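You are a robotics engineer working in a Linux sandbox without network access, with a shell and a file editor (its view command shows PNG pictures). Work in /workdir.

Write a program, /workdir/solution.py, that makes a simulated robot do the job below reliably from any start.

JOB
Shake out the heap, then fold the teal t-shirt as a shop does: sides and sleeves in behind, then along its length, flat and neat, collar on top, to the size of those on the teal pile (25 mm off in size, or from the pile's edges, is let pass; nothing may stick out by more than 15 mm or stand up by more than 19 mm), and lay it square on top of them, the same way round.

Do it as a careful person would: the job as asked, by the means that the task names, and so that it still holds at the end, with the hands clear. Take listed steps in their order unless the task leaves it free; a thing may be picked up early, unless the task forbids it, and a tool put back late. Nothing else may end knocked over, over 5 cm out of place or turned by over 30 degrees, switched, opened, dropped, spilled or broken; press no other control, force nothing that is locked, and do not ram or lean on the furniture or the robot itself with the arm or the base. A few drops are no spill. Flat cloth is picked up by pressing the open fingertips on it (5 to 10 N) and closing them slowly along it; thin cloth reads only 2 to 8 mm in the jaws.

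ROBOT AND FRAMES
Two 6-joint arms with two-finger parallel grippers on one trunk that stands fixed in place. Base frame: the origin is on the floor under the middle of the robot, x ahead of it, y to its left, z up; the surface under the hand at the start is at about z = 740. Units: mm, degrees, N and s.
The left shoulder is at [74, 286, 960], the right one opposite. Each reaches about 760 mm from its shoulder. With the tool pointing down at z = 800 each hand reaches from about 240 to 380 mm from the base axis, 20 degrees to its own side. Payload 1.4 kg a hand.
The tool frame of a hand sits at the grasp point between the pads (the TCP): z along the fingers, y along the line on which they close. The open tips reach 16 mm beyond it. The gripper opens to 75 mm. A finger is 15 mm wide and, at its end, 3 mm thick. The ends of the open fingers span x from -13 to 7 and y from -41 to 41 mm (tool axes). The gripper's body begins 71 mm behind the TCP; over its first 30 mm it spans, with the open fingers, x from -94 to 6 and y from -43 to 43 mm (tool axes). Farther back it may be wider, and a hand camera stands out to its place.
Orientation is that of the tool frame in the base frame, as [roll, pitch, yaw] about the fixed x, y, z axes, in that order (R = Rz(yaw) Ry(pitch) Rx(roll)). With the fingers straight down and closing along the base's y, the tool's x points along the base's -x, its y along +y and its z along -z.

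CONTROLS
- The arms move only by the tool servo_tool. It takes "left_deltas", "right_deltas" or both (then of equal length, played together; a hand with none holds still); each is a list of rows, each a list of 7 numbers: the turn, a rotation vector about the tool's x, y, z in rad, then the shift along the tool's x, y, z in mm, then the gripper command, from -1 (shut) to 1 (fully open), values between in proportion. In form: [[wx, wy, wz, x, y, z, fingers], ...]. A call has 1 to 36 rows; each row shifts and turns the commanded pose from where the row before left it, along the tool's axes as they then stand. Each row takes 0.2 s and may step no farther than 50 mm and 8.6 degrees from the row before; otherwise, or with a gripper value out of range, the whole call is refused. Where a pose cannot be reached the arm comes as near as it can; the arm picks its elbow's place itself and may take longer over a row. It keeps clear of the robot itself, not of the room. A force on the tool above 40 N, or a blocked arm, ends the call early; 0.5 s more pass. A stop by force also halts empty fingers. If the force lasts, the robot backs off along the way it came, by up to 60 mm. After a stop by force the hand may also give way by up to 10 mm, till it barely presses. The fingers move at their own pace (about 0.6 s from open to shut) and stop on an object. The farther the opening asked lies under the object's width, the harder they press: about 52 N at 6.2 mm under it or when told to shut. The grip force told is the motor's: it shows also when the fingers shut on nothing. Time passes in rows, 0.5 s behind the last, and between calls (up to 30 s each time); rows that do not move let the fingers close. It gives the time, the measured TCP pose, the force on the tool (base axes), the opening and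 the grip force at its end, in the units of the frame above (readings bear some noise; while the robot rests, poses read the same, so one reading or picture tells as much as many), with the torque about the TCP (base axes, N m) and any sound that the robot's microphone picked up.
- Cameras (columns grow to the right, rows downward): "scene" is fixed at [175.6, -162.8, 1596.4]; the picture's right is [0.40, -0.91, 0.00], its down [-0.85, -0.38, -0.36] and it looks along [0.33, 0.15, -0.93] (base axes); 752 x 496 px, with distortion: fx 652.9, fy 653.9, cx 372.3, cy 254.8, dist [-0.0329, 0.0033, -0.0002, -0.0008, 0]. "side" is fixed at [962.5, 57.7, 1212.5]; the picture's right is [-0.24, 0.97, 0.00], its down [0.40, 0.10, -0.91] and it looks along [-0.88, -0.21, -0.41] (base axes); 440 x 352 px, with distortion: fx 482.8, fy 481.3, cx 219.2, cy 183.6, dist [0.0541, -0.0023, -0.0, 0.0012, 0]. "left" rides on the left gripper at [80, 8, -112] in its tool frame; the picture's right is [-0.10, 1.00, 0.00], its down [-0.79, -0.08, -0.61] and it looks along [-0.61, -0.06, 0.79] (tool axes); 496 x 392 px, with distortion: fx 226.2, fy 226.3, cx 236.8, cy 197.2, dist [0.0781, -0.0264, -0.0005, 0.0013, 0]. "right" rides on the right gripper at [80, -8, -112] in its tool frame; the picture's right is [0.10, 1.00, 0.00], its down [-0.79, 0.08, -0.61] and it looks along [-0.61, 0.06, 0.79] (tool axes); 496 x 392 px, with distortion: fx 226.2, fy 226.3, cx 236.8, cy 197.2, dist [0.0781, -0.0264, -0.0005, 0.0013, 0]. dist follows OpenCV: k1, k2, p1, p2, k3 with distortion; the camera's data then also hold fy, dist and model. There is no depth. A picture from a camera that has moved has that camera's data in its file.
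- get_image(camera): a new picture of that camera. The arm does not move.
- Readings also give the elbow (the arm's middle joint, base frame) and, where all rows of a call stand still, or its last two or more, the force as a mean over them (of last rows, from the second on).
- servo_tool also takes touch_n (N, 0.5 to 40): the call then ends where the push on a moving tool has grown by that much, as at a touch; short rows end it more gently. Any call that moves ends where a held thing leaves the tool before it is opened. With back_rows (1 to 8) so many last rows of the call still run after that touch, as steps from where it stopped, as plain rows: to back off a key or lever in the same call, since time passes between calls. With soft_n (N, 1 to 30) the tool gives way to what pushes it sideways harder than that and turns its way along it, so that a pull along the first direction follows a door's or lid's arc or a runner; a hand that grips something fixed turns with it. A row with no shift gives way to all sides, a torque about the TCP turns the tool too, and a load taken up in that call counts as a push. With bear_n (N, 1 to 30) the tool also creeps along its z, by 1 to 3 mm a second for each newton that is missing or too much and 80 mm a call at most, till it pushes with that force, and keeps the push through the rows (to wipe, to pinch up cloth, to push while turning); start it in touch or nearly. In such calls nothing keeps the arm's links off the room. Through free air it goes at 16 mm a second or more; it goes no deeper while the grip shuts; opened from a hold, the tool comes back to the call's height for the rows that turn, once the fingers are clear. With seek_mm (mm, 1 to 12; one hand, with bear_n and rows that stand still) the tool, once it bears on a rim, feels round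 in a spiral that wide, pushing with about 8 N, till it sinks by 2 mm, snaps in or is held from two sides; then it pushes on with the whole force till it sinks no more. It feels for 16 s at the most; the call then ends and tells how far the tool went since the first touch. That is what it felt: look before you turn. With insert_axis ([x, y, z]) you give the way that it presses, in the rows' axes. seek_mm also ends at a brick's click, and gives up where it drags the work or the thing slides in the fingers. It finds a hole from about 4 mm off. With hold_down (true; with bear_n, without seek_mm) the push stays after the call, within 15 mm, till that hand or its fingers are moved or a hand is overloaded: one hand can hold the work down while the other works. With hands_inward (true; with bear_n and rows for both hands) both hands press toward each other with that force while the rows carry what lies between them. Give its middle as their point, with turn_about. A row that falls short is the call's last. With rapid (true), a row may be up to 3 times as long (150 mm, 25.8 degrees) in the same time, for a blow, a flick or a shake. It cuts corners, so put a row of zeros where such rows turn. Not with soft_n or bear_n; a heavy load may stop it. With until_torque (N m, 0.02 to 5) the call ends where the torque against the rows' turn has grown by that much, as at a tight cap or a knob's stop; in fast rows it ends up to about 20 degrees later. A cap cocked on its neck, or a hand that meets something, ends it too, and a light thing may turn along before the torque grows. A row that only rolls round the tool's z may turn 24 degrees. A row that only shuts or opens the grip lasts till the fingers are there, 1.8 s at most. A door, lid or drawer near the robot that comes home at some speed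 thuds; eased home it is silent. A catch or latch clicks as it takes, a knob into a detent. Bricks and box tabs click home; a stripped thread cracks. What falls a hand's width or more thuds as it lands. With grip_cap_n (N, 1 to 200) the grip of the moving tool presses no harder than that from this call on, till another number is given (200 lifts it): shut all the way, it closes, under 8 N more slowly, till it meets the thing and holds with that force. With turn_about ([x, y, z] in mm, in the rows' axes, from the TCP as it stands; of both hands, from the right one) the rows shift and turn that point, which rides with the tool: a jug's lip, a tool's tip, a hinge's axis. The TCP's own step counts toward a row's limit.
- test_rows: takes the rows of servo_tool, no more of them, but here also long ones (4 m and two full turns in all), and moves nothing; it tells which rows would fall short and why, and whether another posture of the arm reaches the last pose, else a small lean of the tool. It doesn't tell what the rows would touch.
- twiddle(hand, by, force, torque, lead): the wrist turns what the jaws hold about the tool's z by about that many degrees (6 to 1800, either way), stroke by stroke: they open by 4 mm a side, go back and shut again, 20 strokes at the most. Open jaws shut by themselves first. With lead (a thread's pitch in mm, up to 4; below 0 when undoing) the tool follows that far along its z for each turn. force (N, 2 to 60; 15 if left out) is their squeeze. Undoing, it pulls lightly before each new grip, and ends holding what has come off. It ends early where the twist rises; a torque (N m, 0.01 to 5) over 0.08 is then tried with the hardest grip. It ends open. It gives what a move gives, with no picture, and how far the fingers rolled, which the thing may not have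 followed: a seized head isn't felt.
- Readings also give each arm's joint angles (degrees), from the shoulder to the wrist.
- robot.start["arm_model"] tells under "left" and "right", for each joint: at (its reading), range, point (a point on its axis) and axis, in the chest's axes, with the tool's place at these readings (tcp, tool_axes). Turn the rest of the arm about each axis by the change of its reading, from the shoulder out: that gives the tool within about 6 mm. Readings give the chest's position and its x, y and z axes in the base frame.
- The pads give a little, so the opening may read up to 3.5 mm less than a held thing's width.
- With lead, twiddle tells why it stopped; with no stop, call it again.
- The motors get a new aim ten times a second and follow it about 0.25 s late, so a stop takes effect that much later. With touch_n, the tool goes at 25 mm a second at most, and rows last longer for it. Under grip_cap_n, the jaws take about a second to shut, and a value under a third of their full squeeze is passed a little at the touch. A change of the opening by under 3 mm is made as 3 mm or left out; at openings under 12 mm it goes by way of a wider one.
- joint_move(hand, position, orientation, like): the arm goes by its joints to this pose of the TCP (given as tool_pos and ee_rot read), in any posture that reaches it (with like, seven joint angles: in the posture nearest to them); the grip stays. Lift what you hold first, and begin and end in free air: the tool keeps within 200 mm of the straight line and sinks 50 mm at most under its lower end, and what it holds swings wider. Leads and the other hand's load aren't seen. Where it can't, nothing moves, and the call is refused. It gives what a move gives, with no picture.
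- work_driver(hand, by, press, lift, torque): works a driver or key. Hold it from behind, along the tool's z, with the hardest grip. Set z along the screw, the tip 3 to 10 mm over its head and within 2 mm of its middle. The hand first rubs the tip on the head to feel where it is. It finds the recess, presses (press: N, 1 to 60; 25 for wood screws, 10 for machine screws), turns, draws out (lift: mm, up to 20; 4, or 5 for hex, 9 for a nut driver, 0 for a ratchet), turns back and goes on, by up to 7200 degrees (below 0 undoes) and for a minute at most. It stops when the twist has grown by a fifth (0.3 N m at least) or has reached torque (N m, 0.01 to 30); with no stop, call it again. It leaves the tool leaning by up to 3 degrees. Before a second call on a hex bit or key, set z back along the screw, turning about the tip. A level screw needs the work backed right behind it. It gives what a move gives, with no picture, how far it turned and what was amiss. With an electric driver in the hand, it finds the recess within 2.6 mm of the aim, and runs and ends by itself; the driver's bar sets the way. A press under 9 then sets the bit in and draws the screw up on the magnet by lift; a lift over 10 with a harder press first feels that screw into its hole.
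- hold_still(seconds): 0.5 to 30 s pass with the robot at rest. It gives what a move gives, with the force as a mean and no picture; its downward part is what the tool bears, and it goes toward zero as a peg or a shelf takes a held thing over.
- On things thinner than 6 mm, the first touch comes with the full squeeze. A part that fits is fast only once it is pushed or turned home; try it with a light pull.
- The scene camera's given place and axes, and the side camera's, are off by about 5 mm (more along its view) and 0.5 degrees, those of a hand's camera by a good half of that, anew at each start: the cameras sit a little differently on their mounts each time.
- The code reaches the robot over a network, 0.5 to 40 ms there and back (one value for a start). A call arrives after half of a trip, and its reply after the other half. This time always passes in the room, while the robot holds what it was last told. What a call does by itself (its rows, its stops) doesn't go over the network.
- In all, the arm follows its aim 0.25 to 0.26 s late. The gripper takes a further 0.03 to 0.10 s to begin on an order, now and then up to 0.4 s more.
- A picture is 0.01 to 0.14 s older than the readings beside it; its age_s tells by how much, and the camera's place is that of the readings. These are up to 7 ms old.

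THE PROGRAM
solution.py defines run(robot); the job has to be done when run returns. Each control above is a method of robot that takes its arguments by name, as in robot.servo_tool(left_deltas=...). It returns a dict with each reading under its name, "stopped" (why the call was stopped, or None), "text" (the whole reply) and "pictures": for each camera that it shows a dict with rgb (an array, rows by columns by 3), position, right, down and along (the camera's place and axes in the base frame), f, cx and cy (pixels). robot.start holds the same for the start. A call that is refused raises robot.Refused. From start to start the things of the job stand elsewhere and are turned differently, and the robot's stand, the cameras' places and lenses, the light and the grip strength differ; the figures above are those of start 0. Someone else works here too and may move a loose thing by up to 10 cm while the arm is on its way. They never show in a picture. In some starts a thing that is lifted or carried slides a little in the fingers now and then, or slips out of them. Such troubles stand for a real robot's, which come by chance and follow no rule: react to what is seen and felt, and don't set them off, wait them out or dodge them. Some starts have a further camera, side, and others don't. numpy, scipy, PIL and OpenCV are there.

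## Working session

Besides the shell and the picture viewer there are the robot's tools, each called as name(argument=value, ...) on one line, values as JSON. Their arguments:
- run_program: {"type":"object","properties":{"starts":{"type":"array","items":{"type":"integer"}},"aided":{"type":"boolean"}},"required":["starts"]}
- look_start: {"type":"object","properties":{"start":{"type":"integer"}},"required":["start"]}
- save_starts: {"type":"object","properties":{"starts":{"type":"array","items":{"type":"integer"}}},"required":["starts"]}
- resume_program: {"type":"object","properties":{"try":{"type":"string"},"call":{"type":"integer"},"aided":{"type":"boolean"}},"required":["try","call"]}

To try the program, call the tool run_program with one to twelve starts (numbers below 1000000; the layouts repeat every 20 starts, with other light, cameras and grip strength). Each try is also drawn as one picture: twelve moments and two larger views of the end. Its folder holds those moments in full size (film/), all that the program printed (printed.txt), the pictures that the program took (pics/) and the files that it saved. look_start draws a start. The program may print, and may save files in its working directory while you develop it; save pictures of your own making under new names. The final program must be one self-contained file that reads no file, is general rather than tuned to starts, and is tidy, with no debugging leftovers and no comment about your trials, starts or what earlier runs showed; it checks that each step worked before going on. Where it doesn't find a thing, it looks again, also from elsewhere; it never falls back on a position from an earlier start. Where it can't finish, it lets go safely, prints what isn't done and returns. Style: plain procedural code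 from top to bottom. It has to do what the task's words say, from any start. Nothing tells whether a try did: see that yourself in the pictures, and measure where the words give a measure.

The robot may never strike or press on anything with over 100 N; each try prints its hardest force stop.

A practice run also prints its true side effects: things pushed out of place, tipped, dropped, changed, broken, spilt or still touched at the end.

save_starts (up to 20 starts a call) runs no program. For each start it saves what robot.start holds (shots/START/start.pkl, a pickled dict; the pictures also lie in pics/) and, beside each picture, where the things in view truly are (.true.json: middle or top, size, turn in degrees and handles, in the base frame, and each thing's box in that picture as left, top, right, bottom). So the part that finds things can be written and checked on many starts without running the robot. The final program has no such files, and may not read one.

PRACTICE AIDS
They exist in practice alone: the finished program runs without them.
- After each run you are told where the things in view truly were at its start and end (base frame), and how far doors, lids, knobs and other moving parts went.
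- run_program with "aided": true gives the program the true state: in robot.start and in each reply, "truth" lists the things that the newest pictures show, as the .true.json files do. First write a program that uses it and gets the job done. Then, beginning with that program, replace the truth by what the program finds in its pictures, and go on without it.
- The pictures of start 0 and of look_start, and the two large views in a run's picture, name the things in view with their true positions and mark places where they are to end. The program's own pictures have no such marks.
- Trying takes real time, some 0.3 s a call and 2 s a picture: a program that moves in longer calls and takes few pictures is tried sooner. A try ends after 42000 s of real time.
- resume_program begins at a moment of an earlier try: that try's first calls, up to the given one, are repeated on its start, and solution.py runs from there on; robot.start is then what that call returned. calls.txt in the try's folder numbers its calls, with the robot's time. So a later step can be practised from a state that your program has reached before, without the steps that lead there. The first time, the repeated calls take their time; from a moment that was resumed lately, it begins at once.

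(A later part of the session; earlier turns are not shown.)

```bash
cd /workdir; cat w/parts/c_hands.py
```

```text
from b_see import *
# ---------------------------------------------------------------- working with the fingertips

FINGER = 14.0   # from the grasp point to where cloth is held, along the fingers
SLANT = 0.55   # how far off square the board can be pushed
# The hand's camera, body and wrist: where they are on the tool, how far the robot's beam keeps them off, and their girth.
BULKY_PARTS = (((80, 0, -112), (201, 490, 892), 30), ((-44, 0, -100), (252, 540, 1060), 55), ((-44, 0, -166), (0, 0, 0), 55))
SWIVELS, TILTS = np.meshgrid(np.arange(-90, 91, 5.0), np.arange(-51, 124, 3.0), indexing="ij")


def tip_of(hand, read=False):
    """Where the fingertips are told to be, or where they are read to be, corrected."""
    axes = Rotation.from_euler("xyz", readings[hand + "_ee_rot"], degrees=True).as_matrix()
    position, axes = true_pose(hand, joints_for(hand, *((measured(hand), axes) if read else aim[hand][:2])))
    return position + FINGER * axes[:, 2]


def stance(hand):
    """Heading and tilt of the tool, as it is told to be."""
    axes = true_pose(hand, joints_for(hand, *aim[hand][:2]))[1]
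    heading = wrap(bearing(axes[:, :2] @ unit(90 + rolls[hand] * SIDE[hand])) - 90)
    return heading, np.degrees(np.arctan2(axes[:2, 2] @ unit(heading), -axes[2, 2]))


def clear_of_shelf(place, girth):
    """Furniture may stand a hand's width beyond the table's left end."""
    return local(place, world["table"])[..., 1] < TABLE_SIZE[1] / 2 + 60 - girth


def options(hand, tip, heading, firmness=1.0, lean=0, roll=0, finger=FINGER):
    """Joint angles and awkwardness of every stance that puts the fingertips here; inf where none does."""
    axes = tool_axes(heading + SWIVELS, TILTS, -roll * SIDE[hand])
    joints = true_joints(hand, tip - finger * axes[..., 2], axes)
    room = np.minimum(joints - JOINT_LOW, JOINT_HIGH - joints)
    clear = room.min(-1) > 0
    for corner, gap in (((100, 0, -112), 22), ((-94, 0, -71), 18), ((0, 50, -75), -8), ((0, -50, -75), -8)):
        place = at_height(tip, max(tip[2], TABLE_Z + 6)) + axes @ np.subtract(corner, (0, 0, finger))
        clear &= place[..., 2] > gap + np.where(inside(place[..., :2], world["board"], PILE_SIZE, -15), PILE_Z, TABLE_Z)
    tool, axes = pose_for(hand, joints)
    clear &= reach(hand, (tool - axes @ (44.4, 0, 166.2))[..., :2]) > 80   # the wrist keeps off the turntable's axis
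    elbow = shoulder(hand)[:2] + np.moveaxis((20 + 324 * unit(joints[..., 1])[1]) * unit(joints[..., 0]), 0, -1)
    clear &= clear_of_shelf(elbow, 50)
    for part, keep_out, girth in BULKY_PARTS:
        place = tool + axes @ part
        clear &= (np.abs(place) > keep_out).any(-1) & clear_of_shelf(place[..., :2], girth)
    cost = firmness * (SWIVELS / 20) ** 2 + ((TILTS - lean) / (12 if lean else 50)) ** 2
    cost += (np.maximum(0, 10 - room) ** 2).sum(-1) / 60
    return joints, np.where(clear, cost, np.inf)


def awkwardness(hand, tip, heading=0.0, firmness=1.0, lean=0, roll=0):
    return options(hand, tip, heading, firmness, lean, roll)[1].min()


def postures(hand, tips, turns, firmness, start=None):
    """The smoothest and least awkward joint angles along a path of the fingertips; a turn is heading, lean and roll."""
    def change(swivel, tilt):
        return ((SWIVELS - swivel) / 5) ** 2 + ((TILTS - tilt) / 6) ** 2

    totals, choices = [], []
    total = np.zeros(SWIVELS.shape) if start is None else change(start[0] - turns[0][0], start[1])
    steps = -np.add.outer(np.arange(-3, 4) ** 2, (np.arange(-6, 7) / 2) ** 2)
    for tip, (heading, lean, roll) in zip(tips, turns):
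        joints, cost = options(hand, tip, heading, firmness, lean, roll)
        total = ndimage.grey_erosion(total, structure=steps, mode="nearest") + cost
        if not np.isfinite(total.min()):
            raise Trouble(f"the {hand} hand cannot reach {np.round(tip)}")
        totals.append(total)
        choices.append(joints)
    path, onward = [], 0
    for total, joints in zip(totals[::-1], choices[::-1]):
        best = np.unravel_index((total + onward).argmin(), total.shape)
        onward = change(SWIVELS[best], TILTS[best])
        path.append(joints[best])
    return path[::-1]


def carry(paths, headings=None, pace=45, firmness=1.0, lean=0, rolled=()):
    """Moves the fingertips together along lines of points, turning evenly to the given headings and rolls."""
    rolled = rolls | dict(zip(HANDS, rolled))
    corners = {hand: np.array([tip_of(hand), *path], float) for hand, path in paths.items()}
    legs = np.max([np.linalg.norm(np.diff(points, axis=0), axis=1) for points in corners.values()], axis=0)
    turn = max(abs(heading - stance(hand)[0]) for hand, heading in headings.items()) if headings else 0
    counts = np.ceil(np.maximum(legs / pace, turn / 8 * legs / (legs.sum() + 1e-6))).clip(1).astype(int)
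    routes = {}
    for hand, points in corners.items():
        tips = np.vstack([np.linspace(a, b, count + 1)[1:] for a, b, count in zip(points, points[1:], counts)])
        heading, tilt = stance(hand)
        turns = np.linspace((heading, tilt if lean else 0, rolls[hand]),
                            (headings[hand] if headings else heading, lean, rolled[hand]), len(tips) + 1)
        routes[hand] = postures(hand, tips, turns[1:], firmness, (heading, tilt))
    rolls.update(rolled)
    sweep(routes, 140)


def shift(moves, grip=None, rows=1):
    """Small moves of the hands that leave their turn as it is."""
    play({hand: [(aim[hand][0] + np.array(move) * k / rows, aim[hand][1]) for k in range(1, rows + 1)]
          for hand, move in moves.items()}, grip)


def ease_off(hands):
    """Takes the push off hands that press on the table, so that they do not spring aside when they rise."""
    shift({hand: measured(hand) - aim[hand][0] for hand in hands}, rows=2)


def retire(hands):
    """Takes empty hands up and back to where they rest."""
    go_to_rest(hands, {hand: joints_for(hand, *aim[hand][:2]) - (0, 25 * (aim[hand][0][2] < 1000), 0, 0, 0, 0) for hand in hands})


def peek(hand, spot, offsets=(-90, 90)):
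    """Pictures of the table before and behind a spot, by the camera of an empty hand."""
    pictures = []
    for offset in offsets:
        joints, cost = options(hand, at_height(np.add(spot, (offset, 0)), TABLE_Z), 0, 3, finger=320)
        sweep({hand: [joints[np.unravel_index(cost.argmin(), cost.shape)]]}, grip=-1, rest=1)
        pictures.append(take_picture(hand))
    return pictures


def hover(spots, headings, grip, firmness, lean=0, roll=0, height=18):
    """Brings open hands from above to just over their spots."""
    routes = {}
    for hand, spot in spots.items():
        tips = [at_height(spot, TABLE_Z + height + above) for above in (112, 52, 0)]
        routes[hand] = postures(hand, tips, [(headings[hand], lean, roll)] * 3, firmness)
        rolls[hand] = roll
    sweep({hand: route[:2] for hand, route in routes.items()}, grip=grip)
    sweep({hand: route[2:] for hand, route in routes.items()}, pace=30)


def press(spots, force=8):
    """Lowers the fingertips onto their spots till they bear on the table with about this force."""
    unloaded, give, paths = {}, {}, {}
    for hand, spot in spots.items():
        unloaded[hand] = readings[hand + "_contact_force"][2]
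        # mm for each newton: the soft arm gives way upward and outward
        give[hand] = at_height(0.55 * unit(bearing(spot - shoulder(hand)[:2])), 1) * reach(hand, spot) ** 2 / 100000
        touch = aim[hand][0] + at_height(0.7 * (spot - tip_of(hand, read=True)[:2]).clip(-10, 10), TABLE_Z - 4 - tip_of(hand)[2])
        paths[hand] = [(place, aim[hand][1]) for place in ((aim[hand][0] + touch) / 2, touch, touch - 0.65 * force * give[hand])]
    play(paths)
    excess = {hand: np.clip(readings[hand + "_contact_force"][2] - unloaded[hand] - force, -4, 6) for hand in spots}
    if max(map(abs, excess.values())) > 2:
        shift({hand: excess[hand] * give[hand] for hand in spots})


def pinch(spots, headings, opening=0.4, firmness=1.0, lean=0, least=(1.0, 1.0, 1.0), deeper=(0, 0)):
    """Presses the open fingertips on the cloth and shuts them across the heading.

    Each try has to leave at least so many mm in the jaws; the next one is wider, and deeper in the cloth."""
    hover(spots, headings, opening, firmness, lean)
    for enough in least:
        press(spots)
        shift(dict.fromkeys(spots, (0, 0, 0)), grip=-1)
        holding.update(hand for hand in spots if readings[hand + "_grip_width"] > enough)
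        spots = {hand: spot + deeper for hand, spot in spots.items() if hand not in holding}
        if not spots:
            return
        opening += 0.1
        shift(dict.fromkeys(spots, (0, 0, 0)), grip=opening)
        shift({hand: (0, 0, TABLE_Z + 35 - tip_of(hand)[2]) for hand in spots}, rows=3)
        shift({hand: at_height(spot - tip_of(hand)[:2], 0) for hand, spot in spots.items()})
    raise Trouble("the fingers did not pick up the cloth")


def let_go(hands):
    """Opens the hands and draws them up."""
    holding.difference_update(hands)
    shift({hand: (0, 0, 0) for hand in hands}, grip=0.1)
    carry({hand: [at_height(tip_of(hand), max(tip_of(hand)[2] + 30, TABLE_Z + 200))] for hand in hands}, pace=40, firmness=0.3)


def gap():
    return np.linalg.norm(tip_of("left", read=True) - tip_of("right", read=True))


def pull_taut():
    """Moves the hands apart till the cloth between them holds them back; gives its length."""
    across = tip_of("left") - tip_of("right")
    across /= np.linalg.norm(across)
    while gap() < 860:
        strain = np.linalg.norm(tip_of("left") - tip_of("right")) - gap()
        if strain > 30:
            return gap()
        carry({hand: [tip_of(hand) + (50 - strain) / 2 * SIDE[hand] * across] for hand in HANDS}, firmness=0.3)
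    raise Trouble("the hands do not hold the same cloth")


def shake(hands, stroke, times=2):
    carry({hand: [tip_of(hand) + np.array(stroke) * out for out in (1, 1, 0, 0) * times] for hand in hands},
          pace=140, firmness=0.3)


def slide(hand, spot, poses, heading, opening):
    """Slides cloth through poses under the fingertips; the spot and the heading are in its own frame."""
    hover({hand: placed(spot, poses[0])}, {hand: poses[0][2] + heading}, opening, 3, height=35)
    carry({hand: [at_height(placed(spot, poses[0]), TABLE_Z - 7)]}, pace=15, firmness=3)
    spot = local(tip_of(hand, read=True)[:2], poses[0])
    carry({hand: [at_height(placed(spot, pose), TABLE_Z - 7) for pose in poses[1:]]}, {hand: poses[-1][2] + heading}, 32, 3)
    shift({hand: at_height(placed(spot, poses[-1]) - tip_of(hand, read=True)[:2], 0)})
    ease_off([hand])
    carry({hand: [tip_of(hand) + z * UP for z in (50, 180)]})
    retire([hand])


def moved(pose, step):
    """A pose shifted along its own axes."""
    return np.array([*placed(step, pose), pose[2]])


def pivoted(pose, pivot, turn):
    """A pose swung about one of its own points till it has this turn."""
    return moved(np.array([*placed(pivot, pose), turn]), np.negative(pivot))


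def push_lines(board, goal):
    """Where a fingertip may start, meet the board's long edge and end, to push it to the goal and turn it on the way."""
    ahead, aside = local(goal[:2], board)
    if abs(aside) < 20 < abs(ahead):   # lengthwise it can only be moved in a zigzag
        ahead, aside = ahead / 2, np.copysign(ahead / 2 / SLANT, -200 - board[1])
    side, turn = np.sign(aside), np.clip(np.radians(goal[2] - board[2]) / abs(aside), -0.0022, 0.0022)
    way = np.array([np.clip(ahead / abs(aside) + side * turn * BOARD_SIZE[1] / 2, -SLANT, SLANT), side])
    contact = -way * (BOARD_SIZE[1] / 2 + 3) + (BOARD_SIZE[1] / 2 * turn * aside / np.expm1(abs(aside) / 215), 0)
    for nearer in range(0, 201, 20):
        yield side, *placed(contact - (nearer, 0) + np.outer([-16, 0, min(abs(aside) + 16, 260 - nearer)], way), board)


def push_board(board, goal):
    """One push with shut fingers; where it can, the hand leans away from the pile."""
    for side, start, contact, end in push_lines(board, goal):
        hand = "left" if start[1] + end[1] > -150 else "right"
        for heading, lean, roll, most in ((board[2] + 90 * side, 20, -90 * side * SIDE[hand], 3), (board[2], 0, 0, 8)):
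            if all(awkwardness(hand, at_height(point, TABLE_Z), heading, 5, lean, roll) < most for point in (start, end)):
                hover({hand: start}, {hand: heading}, -1, 5, lean, roll)
                carry({hand: [at_height(point, TABLE_Z + 1) for point in (start, end)]}, {hand: heading}, 15, 5, lean)
                carry({hand: [at_height(end + start - contact, TABLE_Z + z) for z in (10, 190)]}, firmness=3, lean=lean)
                retire([hand])
                return
    raise Trouble("the board's edge is out of reach")


def move_board(goal, good=lambda pose: False):
    """Pushes the board towards a goal till it is seen in a good place."""
    for _ in range(9):
        if good(world["board"]) or np.abs(local(goal[:2], world["board"])).max() <= 20:
            return
        print('board', world["board"], 'goal', goal)
        push_board(world["board"], goal)
        find_board(look())
    raise Trouble("the board would not slide to its place")
```

```bash
cd /workdir; head -c 29000 w/parts/d_shirt.py
```

```text
from c_hands import *
# ---------------------------------------------------------------- finding the shirt

# The shirt's own frame starts in the middle of its hem; x runs across it, and the collar lies towards -y.
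HALF_OUTLINE = -np.array([(231, 0), (238, 395), (283, 377), (357, 482), (323, 532), (213, 607),
                          (93, 657), (78, 673), (50, 658), (20, 652)], float)
OUTLINE = np.vstack([HALF_OUTLINE, HALF_OUTLINE[::-1] * (-1, 1), HALF_OUTLINE[:1]])
CUFF = HALF_OUTLINE[3]   # the near sleeve's outermost tip
FOLD = 139.0   # from the middle to a side fold
SHOULDER, NECK, COLLAR = -637.0, -652.0, -673.0   # where the shirt ends: at a side fold, in the middle, and at most
BOTH_LAYERS = (2.7, 2.45, 2.45)   # the jaws read more than this when they hold front and back together


def largest_patch(field):
    labels, count = ndimage.label(ndimage.binary_opening(field > 0.5, iterations=2))
    sizes = np.bincount(labels.ravel())[1:]
    if not count or sizes.max() * CELL ** 2 < 1500:
        raise Trouble("the shirt is not in sight")
    return ndimage.binary_fill_holes(ndimage.binary_dilation(labels == 1 + sizes.argmax(), iterations=3, mask=field > 0.5))


def cloth_on_table(pictures, z=TABLE_Z + 3):
    """A map that is 1 on the shirt, 0 on the bare table and nan where neither is seen; and the shirt's cells."""
    field = chart(pictures, "cloth", z, past_pile=True)
    shirt = largest_patch(field)
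    return np.where(shirt, np.fmax(field, ndimage.binary_erosion(shirt, iterations=2)), field), shirt


def heap_on_table():
    """The cells that the shirt covers in every view, so that its height adds nothing to its outline."""
    pictures = look()
    views = [in_picture(picture, "cloth", MAP_XY, TABLE_Z + 6) for picture in pictures]
    views.append(np.where(np.abs(MAP_XY[..., 1] + 40) < 240,
                          in_picture(take_picture("scene"), "cloth", MAP_XY, TABLE_Z + 6), np.nan))
    return largest_patch(np.where(inside(MAP_XY, world["board"], BOARD_SIZE, -10), 0, np.fmin.reduce(views)))


def outermost_tip(shirt, origin):
    """The shirt's tip that is farthest from origin: where to pinch it, and the way that it points."""
    points = MAP_XY[shirt]
    tip = points[np.linalg.norm(points - origin, axis=1).argmax()]
    direction = bearing(tip - points[np.linalg.norm(points - tip, axis=1) < 60].mean(0))
    tip = points[np.linalg.norm(points - tip, axis=1) < 25].mean(0)
    return tip, direction


def piece(wanted, outline=OUTLINE):
    points, normals = beads(outline, 8)
    keep = wanted(*points.T)
    return points[keep], normals[keep]


# Pieces of the outline on the side that is nearer to the robot.
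HEM_PIECE = piece(lambda x, y: (x < 20) & (y > -220))
SHOULDER_PIECE = piece(lambda x, y: (x < 85) & (y < -590))
NECK_PIECE = piece(lambda x, y: (x > -120) & (y < -610))
# The chest with one sleeve, by how it is turned when the shirt is laid out from the other sleeve and the hem.
CHEST_PIECES = {-46: piece(lambda x, y: (x < 90) & (y < -300)), -134: piece(lambda x, y: (x > -90) & (y < -300))}
# The collar's end of the shirt once its sides are folded in.
CHEST_END = tuple(map(np.vstack, zip(piece(lambda x, y: (np.abs(x) < FOLD) & (y < -600)),
                                     beads(np.array([(-FOLD, -450), (-FOLD, SHOULDER)]), 8),
                                     beads(np.array([(FOLD, SHOULDER), (FOLD, -450)]), 8))))
LEEWAY = 25.0   # how far the folded shirt may be off the pile's size and edges
PAST_HEM = 62.0   # how far beyond the hem the shoulders are laid
ABOVE_CREASE = 99.0   # how far the print's orange bars then are from the crease
# Side by side the hands lean inward; to reach far, they also tip ahead: heading inward, lean and roll.
UPRIGHT, TIPPED = (90, 27, 0), (42, 43, -57)


def fit(field, outline, pose, tolerance=5):
    """Settles a piece of the outline on the map; gives its pose and the share of it that fits."""
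    pose, off = settle(field, *outline, pose)
    borne = inside(placed(outline[0], pose), world["table"], TABLE_SIZE, 10)
    return pose, np.mean(borne & (np.abs(off) < tolerance)) / max(borne.mean(), 0.7)


def search(field, outline, turns, tolerance=5):
    poses = best_poses(slopes_of(field, tolerance + 1), *outline, turns)
    return max((fit(field, outline, pose, tolerance) for pose in poses[:5]), key=lambda found: found[1])


def traced(shirt, pose, wanted):
    """A piece of the outline that the shirt has now, in the frame of pose."""
    rim = max(cv2.findContours(shirt.astype(np.uint8), cv2.RETR_EXTERNAL, cv2.CHAIN_APPROX_NONE)[0], key=len)
    rim = ndimage.gaussian_filter1d(MAP_ORIGIN + CELL * rim[:, 0, ::-1], 2, axis=0, mode="wrap")
    return piece(wanted, local(rim[::3], pose))


def follow(field, outline, pose):
    """Finds a traced outline again, near the pose where it should be now."""
    seen, share = search(field, outline, pose[2] + np.arange(-15, 16, 3), 8)
    print("follow", pose, seen, share)
    return seen if share > 0.35 and np.linalg.norm(seen - pose) < 120 else pose


def edge_at(field, pose, start, end, reach=45):
    """How far the cloth's edge lies outside of a line in the frame of pose; outside is on the line's right."""
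    points, normals = beads(np.array([start, end], float), 8)
    off = edge_offsets(lambda p: on_map(field, p), placed(points, pose), turned(normals, pose[2]), reach, 0.3)
    if np.isfinite(off).mean() < 0.3:
        raise Trouble("an edge of the shirt is not where it should be")
    return np.nanmedian(off)


def shows_print(pictures, pose):
    chest = placed(np.mgrid[-70:71:5, -530:-420:5].reshape(2, -1).T, pose)
    share = np.mean(on_map(chart(pictures, "teal", TABLE_Z + 3), chest) < 0.4)
    print("print", share)
    return share > 0.025


# ---------------------------------------------------------------- room on the table

def on_table(points, margin):
    return inside(points, world["table"], TABLE_SIZE, margin).all()


def choose_bed():
    """Where the shirt is to lie once its sides are folded: collar to the right, on the table and in reach."""
    return np.array([445.0, max(y for y in range(100, 291, 5) if y == 100 or on_table((790, y), 0)), 0.0])


def board_places(side, turn):
    """Places on the table to which the board can be pushed from where it belongs, the nearest first."""
    for distance in range(0, 520, 10):
        for slant in sorted(np.linspace(-0.9, 0.9, 9) * SLANT, key=abs):
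            pose = np.array([*placed(distance * np.array([slant, side]), world["home"]), turn])
            if on_table(placed(rectangle(*BOARD_SIZE), pose), -70):
                yield pose


def make_room():
    """Slides the board to the right till it is clear of the bed, but still in reach."""
    def effort(pose):
        return reach("right", placed((0, -BOARD_SIZE[1] / 2), pose)).clip(570) + 0.3 * np.linalg.norm(pose - world["home"])

    def room(pose):
        return COLLAR - local(placed(rectangle(*BOARD_SIZE), pose), world["bed"])[:, 1].max()

    goal = min((pose for pose in board_places(-1, world["bed"][2]) if room(pose) > 55), key=effort)
    print("room", goal, reach("right", placed((0, -BOARD_SIZE[1] / 2), goal)))
    move_board(goal, lambda pose: room(pose) > 28)


# ---------------------------------------------------------------- from a heap to a flat shirt

def across(direction, hand, spot):
    """The heading at which the jaws shut along a direction."""
    outward = bearing(spot - shoulder(hand)[:2]) / 2
    return outward + wrap(2 * (direction + 90 - outward)) / 2


def pinch_tip(hand, shirt, origin):
    spot, direction = outermost_tip(shirt, origin)
    pinch({hand: spot}, {hand: across(direction, hand, spot)}, least=(1.8, 1.4, 1.0), deeper=-10 * unit(direction))


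def raised(hand, height):
    return at_height(tip_of(hand), max(tip_of(hand)[2], TABLE_Z + height))


def hold_up(middle, length, height, rolled=(0, 0)):
    """Raises the cloth between the hands, level and taut; gives its length."""
    carry({hand: [raised(hand, 90), (450, middle + SIDE[hand] * length / 2, TABLE_Z + height)] for hand in HANDS},
          dict.fromkeys(HANDS, 0), 60, 0.3, rolled=rolled)
    return pull_taut()


def take_heap():
    """Takes the shirt by its outermost tip, with the right hand if that reaches it."""
    shirt = heap_on_table()
    middle = MAP_XY[shirt].mean(0)
    shirt &= np.minimum(reach("left", MAP_XY), reach("right", MAP_XY)) < 680
    shirt &= inside(MAP_XY, world["table"], TABLE_SIZE, 15) & (MAP_XY[..., 0] > 250)
    spot, _ = outermost_tip(shirt, middle)
    pinch_tip("right" if reach("right", spot) < max(650, reach("left", spot)) else "left", shirt, middle)


def hand_over():
    """The left hand trails the shirt to the right, where the right hand takes the same tip."""
    retire(["right"])
    carry({"left": [raised("left", 160), (420, 170, 1400), (420, 140, 1100), (420, -150, TABLE_Z + 50),
                    (420, -200, TABLE_Z + 15)]}, {"left": -45}, 60, 0.1)
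    let_go(["left"])
    retire(["left"])
    pinch_tip("right", heap_on_table(), (420, 370))


def shake_out(middle):
    """Shakes the shirt from the right hand, and takes the trailing corner with the left; gives their distance."""
    for z in (1390, 1180):
        retire(["left"])
        carry({"right": [raised("right", 160), (400, -60, 1300), (380, -100, 1530)]}, {"right": 35}, 60, 0.1)
        shake(["right"], (-20, 105, -15))
        carry({"right": [(390, -180, z + 100), (410, -330, z), (430, -450, z - 170)]}, {"right": -10}, 45, 0.1)
        trail = np.where(MAP_XY[..., 1] > -280, chart(peek("left", (405, -40)), "cloth", TABLE_Z + 3), 0)
        if (trail > 0.5).sum() * CELL ** 2 > 3000:
            pinch_tip("left", largest_patch(trail), (430, -640))
            return hold_up(middle, min(gap(), 630), 550)
    raise Trouble("the shirt does not hang down from the hand")


def lay_away(middle, length, start, far, height, lead=0.0):
    """Sweeps the shirt between the hands away over the table, so fast that what hangs down trails and lands flat.

    The hands stay level for the share of the way that lead gives, which keeps the lower edge from tucking under."""
    def first_in_reach(choices, z):
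        x = next((x for x in choices if all(awkwardness(hand, np.array([x, lanes[hand], TABLE_Z + z]), 0, 0.3, roll=rolls[hand]) < 8
                                            for hand in HANDS)), choices[-1])
        print("lay", x, z, length)
        return x, TABLE_Z + z

    lanes = {hand: middle + SIDE[hand] * (length + 16) / 2 for hand in HANDS}
    ends = np.array([first_in_reach(range(290, 450, 10), start), first_in_reach(range(far, 700, -5), height)])
    for shares, pace in (((0,), 40), ((0, 0, 0.17, 0.34, 0.51, 0.66, 0.78, 0.87, 0.93, 0.97, 1), 140)):
        way = ends[0] + np.c_[shares, np.interp(shares, (lead, 1), (0, 1))] * (ends[1] - ends[0])
        carry({hand: [(x, lanes[hand], z) for x, z in way] for hand in HANDS}, dict.fromkeys(HANDS, 0), pace, 0.3)


def take_shoulders():
    """Regrips till the hands hold a sleeve and the opposite corner, lays the chest out, and takes it by the shoulders."""
    middle = max(y for y in range(-200, 31, 5) if on_table((740, y + 375), 0))
    for attempt in range(10):
        if "right" not in holding:
            hand_over()
        length = shake_out(middle)
        print("diagonal", length)
        if length < 722:   # not yet a sleeve and the opposite corner
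            let_go(["left" if length > 600 and attempt % 2 == 0 else "right"])
            continue
        shake(HANDS, (-130, 0, 0))
        lay_away(middle, length, 490, 725, 75)
        let_go(["right"])
        field, _ = cloth_on_table(peek("right", (410, middle - 130)))
        pose, share, turn = max(((*search(field, outline, range(turn - 15, turn + 16, 3), 14), turn)
                                 for turn, outline in CHEST_PIECES.items()), key=lambda found: found[1])
        print("sleeve", pose, share)
        if share > 0.45 and abs(pose[2] - turn) < 12:
            let_go(["left"])
            retire(HANDS)
            neck, _ = fit(field, NECK_PIECE, pose)
            print("neck", neck, _, placed((FOLD, SHOULDER), neck) - placed((FOLD, SHOULDER), pose))
            seam = placed(np.linspace((-206, -595), (-115, -632), 10), pose)
            pinch({"left": seam[reach("left", seam).clip(635).argmin()], "right": placed((170, -609), neck)},
                  {"left": max(turn, -108), "right": turn + 154}, 0.35, 2, 22)
            return
    raise Trouble("the shirt would not open")


def take_one_side():
    """Shakes the shirt by its shoulders, so that front and back hang true, and takes the hem below the right hand."""
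    middle = world["bed"][1] - 230
    width = hold_up(middle, 365, 690, (-70, -55))
    print("shoulders", width)
    shake(HANDS, (-110, 0, 0))
    devrun.snap()
    lay_away(middle, width, 645, 800, 250, 0.3)
    carry({"left": [(755, middle + 60, TABLE_Z + 110)], "right": [(775, min(middle - 300, -330), TABLE_Z + 160)]}, pace=50, firmness=0.3)
    let_go(["left"])
    retire(["left"])
    devrun.snap()
    _, shirt = cloth_on_table(peek("left", (405, middle - 90)))
    corner = outermost(shirt, np.zeros(3), (-1, -1), (200, middle - 330), (560, middle))
    y = min(corner[1] + 98, middle - width / 2 + 95)
    edge = outermost(shirt, np.zeros(3), (-1, 0), (200, y - 8), (560, y + 8))
    print("corner", corner, edge, middle - width / 2)
    pinch({"left": edge + (22, 0)}, {"left": -12}, 0.35, 2, least=BOTH_LAYERS, deeper=(16, 0))
    spread_out((-65, 108))   # the right hand rolls the long way round, as the shirt has turned over since it took hold


# ---------------------------------------------------------------- folding

def spread_out(rolled):
    """Lifts the shirt by the two ends of a side's fold line, so that this side drops, and lays it out with that on top."""
    middle = world["bed"][1] + SHOULDER / 2
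    length = hold_up(middle, 565, 580, rolled)
    print("side", length)
    shake(HANDS, (-110, 0, 0))
    devrun.snap()
    lay_away(middle, length, 540, 795, 45)
    devrun.snap()
    let_go(HANDS)
    retire(HANDS)


def outermost(shirt, pose, way, low, high):
    """The shirt's last point in one direction, within a box; all in the frame of pose."""
    points = local(MAP_XY[shirt], pose)
    points = points[((points > low) & (points < high)).all(1)]
    if not len(points):
        raise Trouble("the shirt does not lie spread out")
    return points[points @ way > (points @ way).max() - 4].mean(0)


def find_flat_shirt():
    """Maps the spread shirt; gives its pose as the hem and as the near shoulder show it, and whether it lies face up."""
    pictures = look()
    field, shirt = cloth_on_table(pictures)
    (hem, hem_share), (top, top_share) = (search(field, outline, range(-21, 22, 3)) for outline in (HEM_PIECE, SHOULDER_PIECE))
    print("inspect", hem, hem_share, top, top_share)
    if min(hem_share, top_share) < 0.55 or np.linalg.norm(placed((0, NECK), top) - placed((0, NECK), hem)) > 90:
        raise Trouble("the shirt does not lie flat")
    return field, shirt, hem, top, shows_print(pictures, top)


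def hem_corner(shirt, hem):
    return outermost(shirt, hem, (-1, 1), (-300, -150), (0, 50))


def fold_first_side():
    """Sees to it that the shirt lies on its face, with the far side folded in; gives what is seen of it."""
    field, shirt, hem, top, face_up = find_flat_shirt()
    if face_up:
        edge = outermost(shirt, hem, (0, 1), (-FOLD - 40, -100), (-FOLD - 25, 50))[1]
        pinch({"left": placed((-FOLD + 4, edge - 22), hem), "right": placed((-FOLD - 10, SHOULDER + 20), top)},
              {hand: top[2] - 90 * SIDE[hand] for hand in HANDS}, 0.35, 2, 25, BOTH_LAYERS)
        spread_out((-65, -65))
        field, shirt, hem, top, face_up = find_flat_shirt()
    if face_up:
        raise Trouble("the shirt does not lie on its face")
    return field, shirt, hem, top


def fold_second_side():
    """Turns the near side and its sleeve over like a page, about a line parallel to the first fold."""
    field, shirt, hem, top = fold_first_side()
    body = np.array([*hem[:2], bearing(hem[:2] - placed((0, NECK), top)) - 90])
    far = [(FOLD + 10 + edge_at(field, body, (FOLD + 10, y - 60), (FOLD + 10, y + 60)), y) for y in (-100, -500)]
    cuff = placed(outermost(shirt, body, (-1, 0), (-450, -560), (0, -400)), body)
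    print("fold", far, "slack", placed(CUFF, body) - cuff, body)
    if np.linalg.norm(placed(CUFF, body) - cuff) > 48:
        raise Trouble("the first side is not folded in neatly")
    far = placed(far, body)
    strip = moved(np.array([*far[0], bearing(far[0] - far[1]) - 90]), (-FOLD - 22, 100))   # folds and pinches take up 22 mm
    pinch({"left": placed(hem_corner(shirt, hem) + (-2, -14), hem), "right": cuff + (10, -20)},
          {"left": hem[2] - 90, "right": top[2] + 102}, 0.1)
    drawn = strip - (0, 0, np.degrees(max(0, placed((0, -500), strip)[0] - 660) / 500))
    print("strip", strip, drawn)
    arcs = {}
    for hand in HANDS:
        radius, y = local(tip_of(hand, read=True)[:2], strip) + (FOLD, 2 * SIDE[hand])
        arcs[hand] = [at_height(placed((radius * unit(angle)[0] - FOLD, y), drawn),
                                TABLE_Z + 8 + angle / 15 - 0.88 * radius * unit(angle)[1]) for angle in range(0, 181, 30)]
    carry({hand: arc[:1] for hand, arc in arcs.items()}, pace=20)
    carry({hand: arc[1:] for hand, arc in arcs.items()}, {"left": strip[2], "right": strip[2] - 15}, 35, 3, rolled=(-90, -90))
    holding.clear()
    shift(dict.fromkeys(HANDS, (0, 0, 0)), grip=0.1)
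    carry({"left": [tip_of("left") + (45, 0, z) for z in (0, 180)], "right": [tip_of("right") + (25, 0, z) for z in (12, 180)]},
          pace=25, firmness=0.3)
    retire(HANDS)


def side_edges(field, pose, y, span=30):
    """Where the two side folds are, around y in the frame of pose."""
    return (-FOLD - edge_at(field, pose, (-FOLD, y + span), (-FOLD, y - span)),
            FOLD + edge_at(field, pose, (FOLD, y - span), (FOLD, y + span)))


def boxed(shirt, turns):
    """The pose of the smallest rectangle round the cloth, in the middle of its end towards +y."""
    turn = min(turns, key=lambda turn: np.ptp(turned(MAP_XY[shirt], -turn), axis=0).prod())
    x, y = turned(MAP_XY[shirt], -turn).T
    return np.array([*turned(((x.min() + x.max()) / 2, y.max()), turn), turn])


def near_edge(y):
    """Where the table begins, at this distance to the side."""
    return next(x for x in range(100, 600) if on_table((x, y), 0))


def swing_round():
    """Swings the collar end towards the robot, as far as the table goes, so that both hands reach the shoulders."""
    field, shirt = cloth_on_table(look(), TABLE_Z + 5)
    poses = [centred(field, boxed(shirt, range(-20, 21)), (-100, -500))]
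    print("widths", [np.ptp(side_edges(field, poses[0], y)) for y in (-60, -300, -550)])
    while len(poses) < 20:
        pose = pivoted(poses[-1], (0, -160), poses[-1][2] - 4)
        corner = placed((-FOLD, SHOULDER), pose)
        if corner[0] < 238 or not on_table(corner, 0):
            break
        poses.append(pose)
    leftward = max(0, -150 - placed((-FOLD, SHOULDER), poses[-1])[1])   # the left hand cannot reach under the right arm
    print("swing", poses[-1], leftward)
    slide("right", (-105, -500), poses + np.linspace(0, (0, leftward, 0), len(poses)), 30, -0.2)


def centred(field, pose, stations):
    """A pose set midway between the side folds, as they lie at two places along the shirt."""
    low, high = (placed((np.mean(side_edges(field, pose, y)), y), pose) for y in stations)
    return moved(np.array([*high, wrap(bearing(low - high) - 90)]), (0, -stations[1]))


def find_strip(field):
    """The shirt's pose as its chest and as its lower half show it, once its sides are folded in."""
    pose, share = search(field, CHEST_END, range(-78, -17, 3), 8)
    print("end", pose, share)
    if share < 0.5:
        raise Trouble("the sides are not folded in neatly")
    chest = centred(field, pose, (-450, -590))
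    return chest, centred(field, centred(field, chest, (-330, -480)), (-150, -330))


def find_print(pictures, hem, z=TABLE_Z):
    """How far the print's orange bars are from the crease, and their slant; None unless both are in view."""
    devrun.keep(pictures)
    grid = np.moveaxis(np.mgrid[-100:101:2, -330:-50], 0, -1)
    orange = on_map(chart(pictures, "wood", z + 25), placed(grid, hem)) > 0.5
    labels, _ = ndimage.label(ndimage.binary_closing(orange, np.ones((3, 13))))
    bars = labels == 1 + np.bincount(labels.ravel(), minlength=2)[1:].argmax()
    x, y = grid[np.arange(len(grid)), bars.argmax(1)][bars.any(1)].T
    if 48 < len(x) < 72:
        slant, y = np.polyfit(x[5:-10] - x.mean(), y[5:-10], 1)
        with suppress(Trouble):
            return 80 + edge_at(chart(pictures, "cloth", z + 12), hem, (-110, y - 80), (110, y - 80), 60), slant


def fold_length():
    """Rolls the chest over onto the hem's half, so low that the sleeves cannot drop out.

    The arms are too short for one stroke: half way they press down and draw the whole shirt round and nearer."""
    def tip(hand, pose, y, z):
        return at_height(placed((lanes[hand], y + leads[hand]), pose), TABLE_Z + z)

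    def headings(style, pose):
        return {hand: pose[2] + 90 - style[0] * SIDE[hand] for hand in HANDS}

    def go(style, *steps):
        carry({hand: [tip(hand, *step) for step in steps] for hand in HANDS}, headings(style, steps[-1][0]), 28,
              lean=style[1], rolled=style[2:] * 2)
        devrun.snap(("side", "scene"))

    def middle():
        return np.mean([tip_of(hand, read=True)[:2] for hand in HANDS], axis=0)

    def farthest(last, z, most):
        for y in np.arange(last, SHOULDER + 200, -5):
            if all(awkwardness(hand, tip(hand, hem, y, z), headings(TIPPED, hem)[hand], 1, *TIPPED[1:]) < most for hand in HANDS):
                break
        return y

    def draw(poses, y):
        go(TIPPED, (hem, y, -4))
        held = local(middle(), hem)
        go(UPRIGHT, *[(pose, y, -5) for pose in poses])
        ease_off(HANDS)
        picture = take_picture("scene")
        devrun.keep([picture])
        seen = follow(in_picture(picture, "cloth", MAP_XY, TABLE_Z + 10), outline, moved(np.r_[middle(), -90], -held))
        return np.r_[seen[:2], bearing(seen[:2] - middle()) - bearing(-held)]

    field, shirt = cloth_on_table(look(), TABLE_Z + 9)
    chest, hem = find_strip(field)
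    outline = traced(shirt, hem, lambda x, y: y > -200)
    lane = np.ptp(side_edges(field, chest, -590)) / 2 - 25
    lanes, leads = {hand: -SIDE[hand] * lane for hand in HANDS}, dict.fromkeys(HANDS, 0)
    ends = {hand: SHOULDER - edge_at(field, chest, (x - 8, SHOULDER), (x + 8, SHOULDER)) for hand, x in lanes.items()}
    print("lane", lane, ends, chest, hem, np.ptp(side_edges(field, hem, -50)))
    pinch({hand: tip(hand, chest, ends[hand] + 9, 0)[:2] for hand in HANDS}, headings(UPRIGHT, chest), 0.2, 3, UPRIGHT[1])
    lanes = {hand: local(tip_of(hand, read=True)[:2], chest)[0] for hand in HANDS}
    y = farthest(-320, -4, 5)
    go(UPRIGHT, (chest, SHOULDER + 35, 30), (chest, SHOULDER + 75, 52))
    go(TIPPED, (chest, SHOULDER + 140, 52), (hem, y, 54))
    pivot = (0, -110)
    spare = placed(pivot, hem)[0] - pivot[1] + (SHOULDER + y) / 2 - max(near_edge(0) - 55, 155)
    drawn = moved(hem, (0, spare / unit(hem[2])[1]))
    hem = draw([pivoted(drawn, pivot, turn) for turn in np.linspace(hem[2], -94, 7)], y)
    print("stroke", lanes, y, drawn, hem)
    y = -40
    go(TIPPED, (hem, local(middle(), hem)[1] + 10, 48), (hem, -170, 62), (hem, -110, 75), (hem, y, 105))
    for gain in (1.5, 2):   # the crease moves half as far as the hands
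        distance, slant = find_print([take_picture("scene")], hem) or (ABOVE_CREASE + (y + 30 - PAST_HEM) / 2, 0)
        print("overlap", y, distance, np.degrees(slant))
        leads = {hand: leads[hand] + SIDE[hand] * np.clip(0.4 * slant * lane, -12, 12) for hand in HANDS}
        y = farthest(y + 30 + max(0, gain * (ABOVE_CREASE - distance)), 27, 10) - 30
        go(TIPPED, (hem, y, 120))
    print("overlap", y, leads)
    lanes = {hand: x + 4 * SIDE[hand] for hand, x in lanes.items()}
    go(TIPPED, (hem, y + 20, 70), (hem, y + 30, 27))
    print("overlap", find_print([take_picture("scene")], hem))
    let_go(HANDS)
    retire(HANDS)


def find_packet(pictures):
    """The folded shirt's pose, in the middle of its crease and with x towards the collar; its width there; its outline."""
    field, shirt = cloth_on_table(pictures, TABLE_Z + 12)
    pose = centred(field, boxed(shirt, range(50, 131)), (-60, -280))
    pose = moved(pose, (0, edge_at(field, pose, (100, 0), (-100, 0))))
    packet = pose - (0, 0, 90)
    sides = np.array([side_edges(field, pose, y, 12) for y in range(-30, -300, -20)])
    distance, _ = find_print(pictures, moved(packet, (250, 0)) - (0, 0, 90)) or (0, 0)
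    print("packet", packet, distance, _, sides.T.round().astype(int).tolist())
    if (np.ptp(sides, axis=0).max() > 28 or np.ptp(sides) > PILE_SIZE[1] + LEEWAY + 3
            or np.median(np.ptp(sides, axis=1)) < PILE_SIZE[1] - LEEWAY or abs(distance + 4 - ABOVE_CREASE) > LEEWAY):
        raise Trouble("the shirt is not folded neatly to the size of the pile")
    return packet, np.ptp(sides[0]), traced(shirt, packet, lambda x, y: x > 30)


def scoop(packet, width):
    """Slips a finger of each hand under the folded shirt, from the sides and near the crease, and grips it there.

    Gives where each hand holds it, in its own frame, and at what height that hand felt the table."""
    spots = {hand: placed((35, SIDE[hand] * (width / 2 + 12)), packet) for hand in HANDS}
    hover(spots, {hand: packet[2] - 60 * SIDE[hand] for hand in HANDS}, 0.2, 0.5, 63, 90, 40)
    shift(dict.fromkeys(HANDS, (0, 0, -37)), rows=3)
    grips = {hand: np.array([35, SIDE[hand] * width / 2, TABLE_Z - 16 + (measured(hand) - aim[hand][0])[2]]) for hand in HANDS}
    steer(grips, packet, [(0, 12, 17), (2, -16, 17)], pace=10)
    for hand in HANDS:   # a finger that has jammed on the table is raised a little
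        grips[hand][2] += 5 * (np.linalg.norm(measured(hand) - aim[hand][0]) > 20)
    steer(grips, packet, [(2, -16, 17), (5, -44, 17)], pace=10)
    shift(dict.fromkeys(HANDS, (0, 0, 0)), grip=-1)
    holding.update(HANDS)
    for hand in HANDS:
        grips[hand][:2] = local(tip_of(hand, read=True)[:2], packet) + (-6, 14 * SIDE[hand])
    print("grips", grips)
    return grips


def steer(grips, pose, steps, pace=25, heading=60, lean=63):
    """Moves the hands to their grips on a folded shirt at this pose, and by steps ahead, outward and up from there."""
    paths = {hand: [grip + np.multiply(step, (1, SIDE[hand], 1)) for step in steps] for hand, grip in grips.items()}
    carry({hand: [at_height(placed(point[:2], pose), point[2]) for point in path] for hand, path in paths.items()},
          {hand: pose[2] - heading * SIDE[hand] for hand in grips}, pace, 0.5, lean=lean)
    devrun.snap(("side", "scene"))


def release(grips, pose, height, heading=60, lean=63):
    """Draws the lower fingers out from under the folded shirt, each while the other hand keeps it in place."""
    def draw_out(hand):
        holding.discard(hand)
        shift({hand: (0, 0, 0)}, grip=-0.2)
        steer({hand: grips[hand]}, pose, [(-8, 55, height + 8), (-8, 70, height + 60)], 25, heading, lean)

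    draw_out("right")
    shift({"right": (0, 0, 0)}, grip=-1)
    steer({"right": grips["right"]}, pose, [(5, -15, height + 55), (5, -15, height - 2)], 30, heading, min(lean, 45))
    draw_out("left")
    steer({"right": grips["right"]}, pose, [(5, -15, height + 60)], 30, heading, min(lean, 45))
    steer(grips, np.array([380, pose[1], 0]), [(0, 90, 280)], 60, heading, 30)
    retire(HANDS)


def push_away():
    """Slides the folded shirt to the back of the table, so that the board fits in before it."""
    packet, width, _ = find_packet(look())
    if abs(packet[1]) > 55 or abs(packet[2]) > 7:
        centre = placed((120, 0), packet)
        lever = np.clip(125 ** 2 * np.radians(packet[2]) * centre[1] / (centre[1] ** 2 + 100), -100, 60)
        slide("left" if centre[1] > 0 else "right", (160 + lever, 0), np.linspace(packet, (packet[0], 0, 0), 3), 0, 1)
        packet, width, _ = find_packet(look())
    grips = scoop(packet, width)
    goal = moved(packet, (min(636, near_edge(0) + TABLE_SIZE[0] - 345) - packet[0], 0))
    steer(grips, packet, [(0, 0, 6)], 12)
    steer(grips, goal, [(0, 0, 6)])
    release(grips, goal, 0)


def stack():
    """Brings the board before the folded shirt and draws the shirt up onto the pile, crease first."""
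    pictures = look()
    find_board(pictures)
    packet, width, outline = find_packet(pictures)
    move_board(moved(packet * (1, 1, 0), (-BOARD_SIZE[0] / 2 - 20, -3)))
    pictures = look()
    find_board(pictures)
    packet = follow(cloth_on_table(pictures, TABLE_Z + 12)[0],
```

```bash
cd /workdir; tail -c +28700 w/parts/d_shirt.py; cat w/mk.py; cat w/devrun.py
```

```text
le, crease first."""
    pictures = look()
    find_board(pictures)
    packet, width, outline = find_packet(pictures)
    move_board(moved(packet * (1, 1, 0), (-BOARD_SIZE[0] / 2 - 20, -3)))
    pictures = look()
    find_board(pictures)
    packet = follow(cloth_on_table(pictures, TABLE_Z + 12)[0], outline, packet)
    end = moved(world["board"], PILE_OFFSET - (PILE_SIZE[0] / 2 + 9, 0)) + (0, 0, 1)   # the hands lag by 9 mm
    grips = scoop(packet, width)
    steer(grips, packet, [(0, 0, 40), (-10, 2, 85)], 20)
    steer(grips, end, [(330, 2, 85), (170, 2, 112)])   # held high, it does not drag the pile's top shirt along
    steer(grips, end, [(45, 2, 112)], 25, 70, 30)
    steer(grips, end, [(12, 2, 90), (0, 2, 62)], 20, 70, 30)
    release(grips, end, 52, 70, 30)


def check_pile():
    """Checks that all cloth lies within the pile's edges, with the print on top and the right way round."""
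    pictures = look()
    find_board(pictures)
    pile = moved(world["board"], PILE_OFFSET)
    cloth = local(MAP_XY[largest_patch(chart(pictures, "cloth", PILE_Z))], pile)
    beyond = np.r_[cloth.max(0), -cloth.min(0)] - np.tile(PILE_SIZE, 2) / 2
    distance, _ = find_print(pictures, moved(pile, (64, 0)) - (0, 0, 90), PILE_Z) or (0, 0)
    print("pile", beyond, distance, _)
    if np.abs(beyond).max() > LEEWAY + 5 or abs(distance - ABOVE_CREASE) > LEEWAY + 5:
        raise Trouble("the shirt does not lie square on the pile")


def put_board_back():
    move_board(world["home"])


# ---------------------------------------------------------------- the job

def clear_hands():
    """Takes empty hands out of the way, then lowers what is held onto the table and lets go of it."""
    def withdraw(hands):
        for step in (let_go, retire):
            for hand in hands:
                with suppress(Trouble, robot.Refused):
                    step([hand])

    withdraw([hand for hand in HANDS if hand not in holding])
    with suppress(Trouble, robot.Refused):
        if any(tip_of(hand)[2] > TABLE_Z + 140 for hand in holding):
            carry({hand: [(470, -50 + 160 * SIDE[hand] * (len(holding) - 1), TABLE_Z + 110)] for hand in holding},
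                  dict.fromkeys(holding, 0), 60, 0.1, rolled=(0, 0))
    withdraw(sorted(holding))


def attempt(*steps):
    """Takes the steps in turn; tells whether all of them worked."""
    for step in steps:
        try:
            step()
            devrun.mark(step.__name__)
        except (Trouble, robot.Refused) as trouble:
            print(f"{step.__name__}: {trouble}")
            clear_hands()
            return False
    return True


def wake(machine):
    """Takes the robot over and brings its hands to where they rest."""
    global robot
    robot = machine
    readings.update(robot.start)
    for hand in HANDS:
        aim[hand] = [measured(hand), None, -1.0]
        adopt_measured(hand)
    with suppress(Trouble, robot.Refused):
        go_to_rest(HANDS, {hand: joints_for(hand, at_height(aim[hand][0], max(aim[hand][0][2], 1000)), aim[hand][1])
                           for hand in HANDS})


def run(robot):
    wake(robot)
    if not any(attempt(find_bearings) for _ in range(3)):
        print("Not done: the shirt is untouched, as the table and the pile were not found.")
        return
    world["home"], world["bed"] = world["board"], choose_bed()
    stacked = any(attempt(make_room, take_heap, take_shoulders, take_one_side, fold_second_side, swing_round, fold_length,
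                          push_away, stack) for _ in range(6))
    if not stacked:
        print("Not done: the shirt is not folded and not on the pile.")
    elif not attempt(check_pile):
        print("Not done: the shirt is folded, but it does not lie square on the pile.")
    if not any(attempt(put_board_back) for _ in range(2)):
        print("Not done: the pile is not back in its place.")
"""mk.py try call 'code' | - : driver that resumes (and runs the whole job when begun at a start)"""
import sys,glob,textwrap
t,n,code=sys.argv[1:4]
if code=='-': code=sys.stdin.read()
st=max((f for f in glob.glob(f'/workdir/runs/{t}/st/*.pkl') if int(f.split('/')[-1][:-4])<=int(n)),key=lambda f:int(f.split('/')[-1][:-4]))
open('/workdir/solution.py','w').write(f'''import sys; sys.path.insert(0,'/workdir/w')
import devrun; from devrun import mark, snap
from d_shirt import *
import d_shirt as d, traceback
def late(): assert time.time()-T0<52*60, 'dev limit'
def scan1(): devrun.scan((430,10))
def scan2(): snap(('scene','side')); devrun.judge(); attempt(check_pile)
ALL=[make_room, take_heap, take_shoulders, take_one_side, fold_second_side, late, swing_round, fold_length, push_away, stack, scan2, put_board_back]
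import time; T0=time.time(); so=d.shake_out
def limited(m):
    assert time.time()-T0<{sys.argv[4] if len(sys.argv)>4 else 42}*60, 'dev limit'
    return so(m)
d.shake_out=limited
def steps(*fs):
    for f in fs: f(); mark(f.__name__)
def rest(f): steps(*ALL[ALL.index(f):])
def run(r):
    try:
        if r.start['time_s']<0.5:
            devrun.begin(r); find_bearings(); world['home']=world['board']; world['bed']=choose_bed(); print(world['bed']); mark('cal')
            while not attempt(*ALL) and time.time()-T0<40*60: pass
            return
        R=devrun.begin(r,'{st}'); R.n={n}
{textwrap.indent(code,' '*8)}
    except Exception: traceback.print_exc(file=sys.stdout)
''')
import sys,os,pickle,time,traceback,glob
sys.path.insert(0,'/workdir/w'); sys.path.insert(0,'/workdir/w/parts')
import numpy as np, devlog, importlib
import a_motion as c
np.set_printoptions(precision=1,suppress=True,linewidth=200,legacy='1.25')
MODS=[importlib.import_module(os.path.basename(f)[:-3]) for f in sorted(glob.glob('/workdir/w/parts/?_*.py'))]
def setall(name,v):
    for m in MODS:
        if hasattr(m,name): setattr(m,name,v)
from b_see import *
KEEP=('rgb','position','right','down','along','f','fy','cx','cy','dist','camera','joints')
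R=None
def begin(r,resume=None):
    global R
    MODS[2].devrun=MODS[3].devrun=sys.modules[__name__]; devlog.quiet(); R=devlog.Tap(r,c); setall('robot',R); readings.update(r.start)
    os.makedirs('st',exist_ok=True); R.hook=lambda:dump(f'st/{R.n}.pkl')
    look0=MODS[1].look
    def look(*a,**k):
        P=look0(*a,**k)
        pickle.dump(([{k:p[k] for k in KEEP} for p in P],dict(world),dict(errors),dict(R.truth)),open(f'look_{R.n:03d}.pkl','wb'))
        print('LOOK',R.n); R.T(); return P
    setall('look',look)
    peek0=MODS[2].peek
    def peek(*a,**k):
        P=peek0(*a,**k)
        pickle.dump(([{k:p[k] for k in KEEP} for p in P],dict(world),dict(errors),dict(R.truth)),open(f'look_{R.n:03d}.pkl','wb'))
        print('PEEK',R.n); R.T(); return P
    setall('peek',peek)
    cal0=MODS[1].calibrate
    def calibrate(high,low,nudge):
        pickle.dump(([{k:p[k] for k in KEEP} for p in high],[{k:p[k] for k in KEEP} for p in low],dict(R.truth)),open('cal.pkl','wb')); s=cal0(high,low,nudge); print('CALSHARE',s)
        b=R.truth.get('shirt board'); print('CAL',world,errors,b and world['board']-[*b['centre'][:2],b['yaw']+90]); return s
    setall('calibrate',calibrate)
    if resume:
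        S=pickle.load(open(resume,'rb')); aim.update(S['aim']); world.update(S['world']); errors.update(S['errors']); holding.update(S['holding']); rolls.update(S.get('rolls',{})); R.n=S['n']; R.truth.update(S['truth']); readings.update(S['readings'])
        return R
    for h in HANDS: aim[h]=[measured(h),None,-1.0]; adopt_measured(h)
    go_to_rest(HANDS,{h:joints_for(h,at_height(aim[h][0],max(aim[h][0][2],1000)),aim[h][1]) for h in HANDS})
    return R
def mark(tag):
    print('MARK',tag,R.n,time.strftime('%H:%M:%S')); R.T(); b=R.truth.get('shirt board')
    if b: print('    board',b['centre'],b['yaw']+90,world.get('board'))
    dump(f'st/{R.n}.pkl'); sys.stdout.flush()
def dump(f):
    pickle.dump(dict(aim=aim,world=world,errors=errors,holding=holding,rolls=rolls,n=R.n,truth=R.truth,readings={k:v for k,v in readings.items() if k not in('pictures','truth')}),open(f,'wb'))
def snap(cams=('side',)):
    for cam in cams:
        try: cv2.imwrite(f'snap_{R.n+1:03d}_{cam}.png',R.get_image(camera=cam)['pictures'][cam]['rgb'][...,::-1])
        except R.Refused: pass
def keep(P):
    pickle.dump(([{k:p[k] for k in KEEP} for p in P],dict(world),dict(errors),dict(R.truth)),open(f'look_{R.n:03d}.pkl','wb')); print('PEEK',R.n); R.T()
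def scan(c,hand='left',base=740,xs=(-110,0,110),ys=(-70,70)):
    ch=MODS[2]; P=[]
    for i,y in enumerate(ys):
        for x in xs[::1-2*(i%2)]:
            j,cost=ch.options(hand,np.array([c[0]+x+30,c[1]+y,base+150.]),0,3,lean=-20)
            sweep({hand:[j[np.unravel_index(cost.argmin(),cost.shape)]]},grip=-1,rest=1); P.append(take_picture(hand))
    ch.retire([hand]); keep(P)
def judge():
    t,p=R.truth.get('teal t-shirt'),R.truth.get('pile')
    pose=np.array([*p['centre'][:2],p['yaw']+90]); f=lambda q:np.r_[local(q[:2],pose),q[2]-787].round().astype(int).tolist()
    print('JUDGE corners',[f(q) for q in t['corners']],'neck',f(t['neck']),'middle',f(t['centre']),'top',t['top_z']-787,'own',[f(q) for q in t['own_corners']],'pile in board',local(pose[:2],world['board']),pose[2]-world['board'][2])
```

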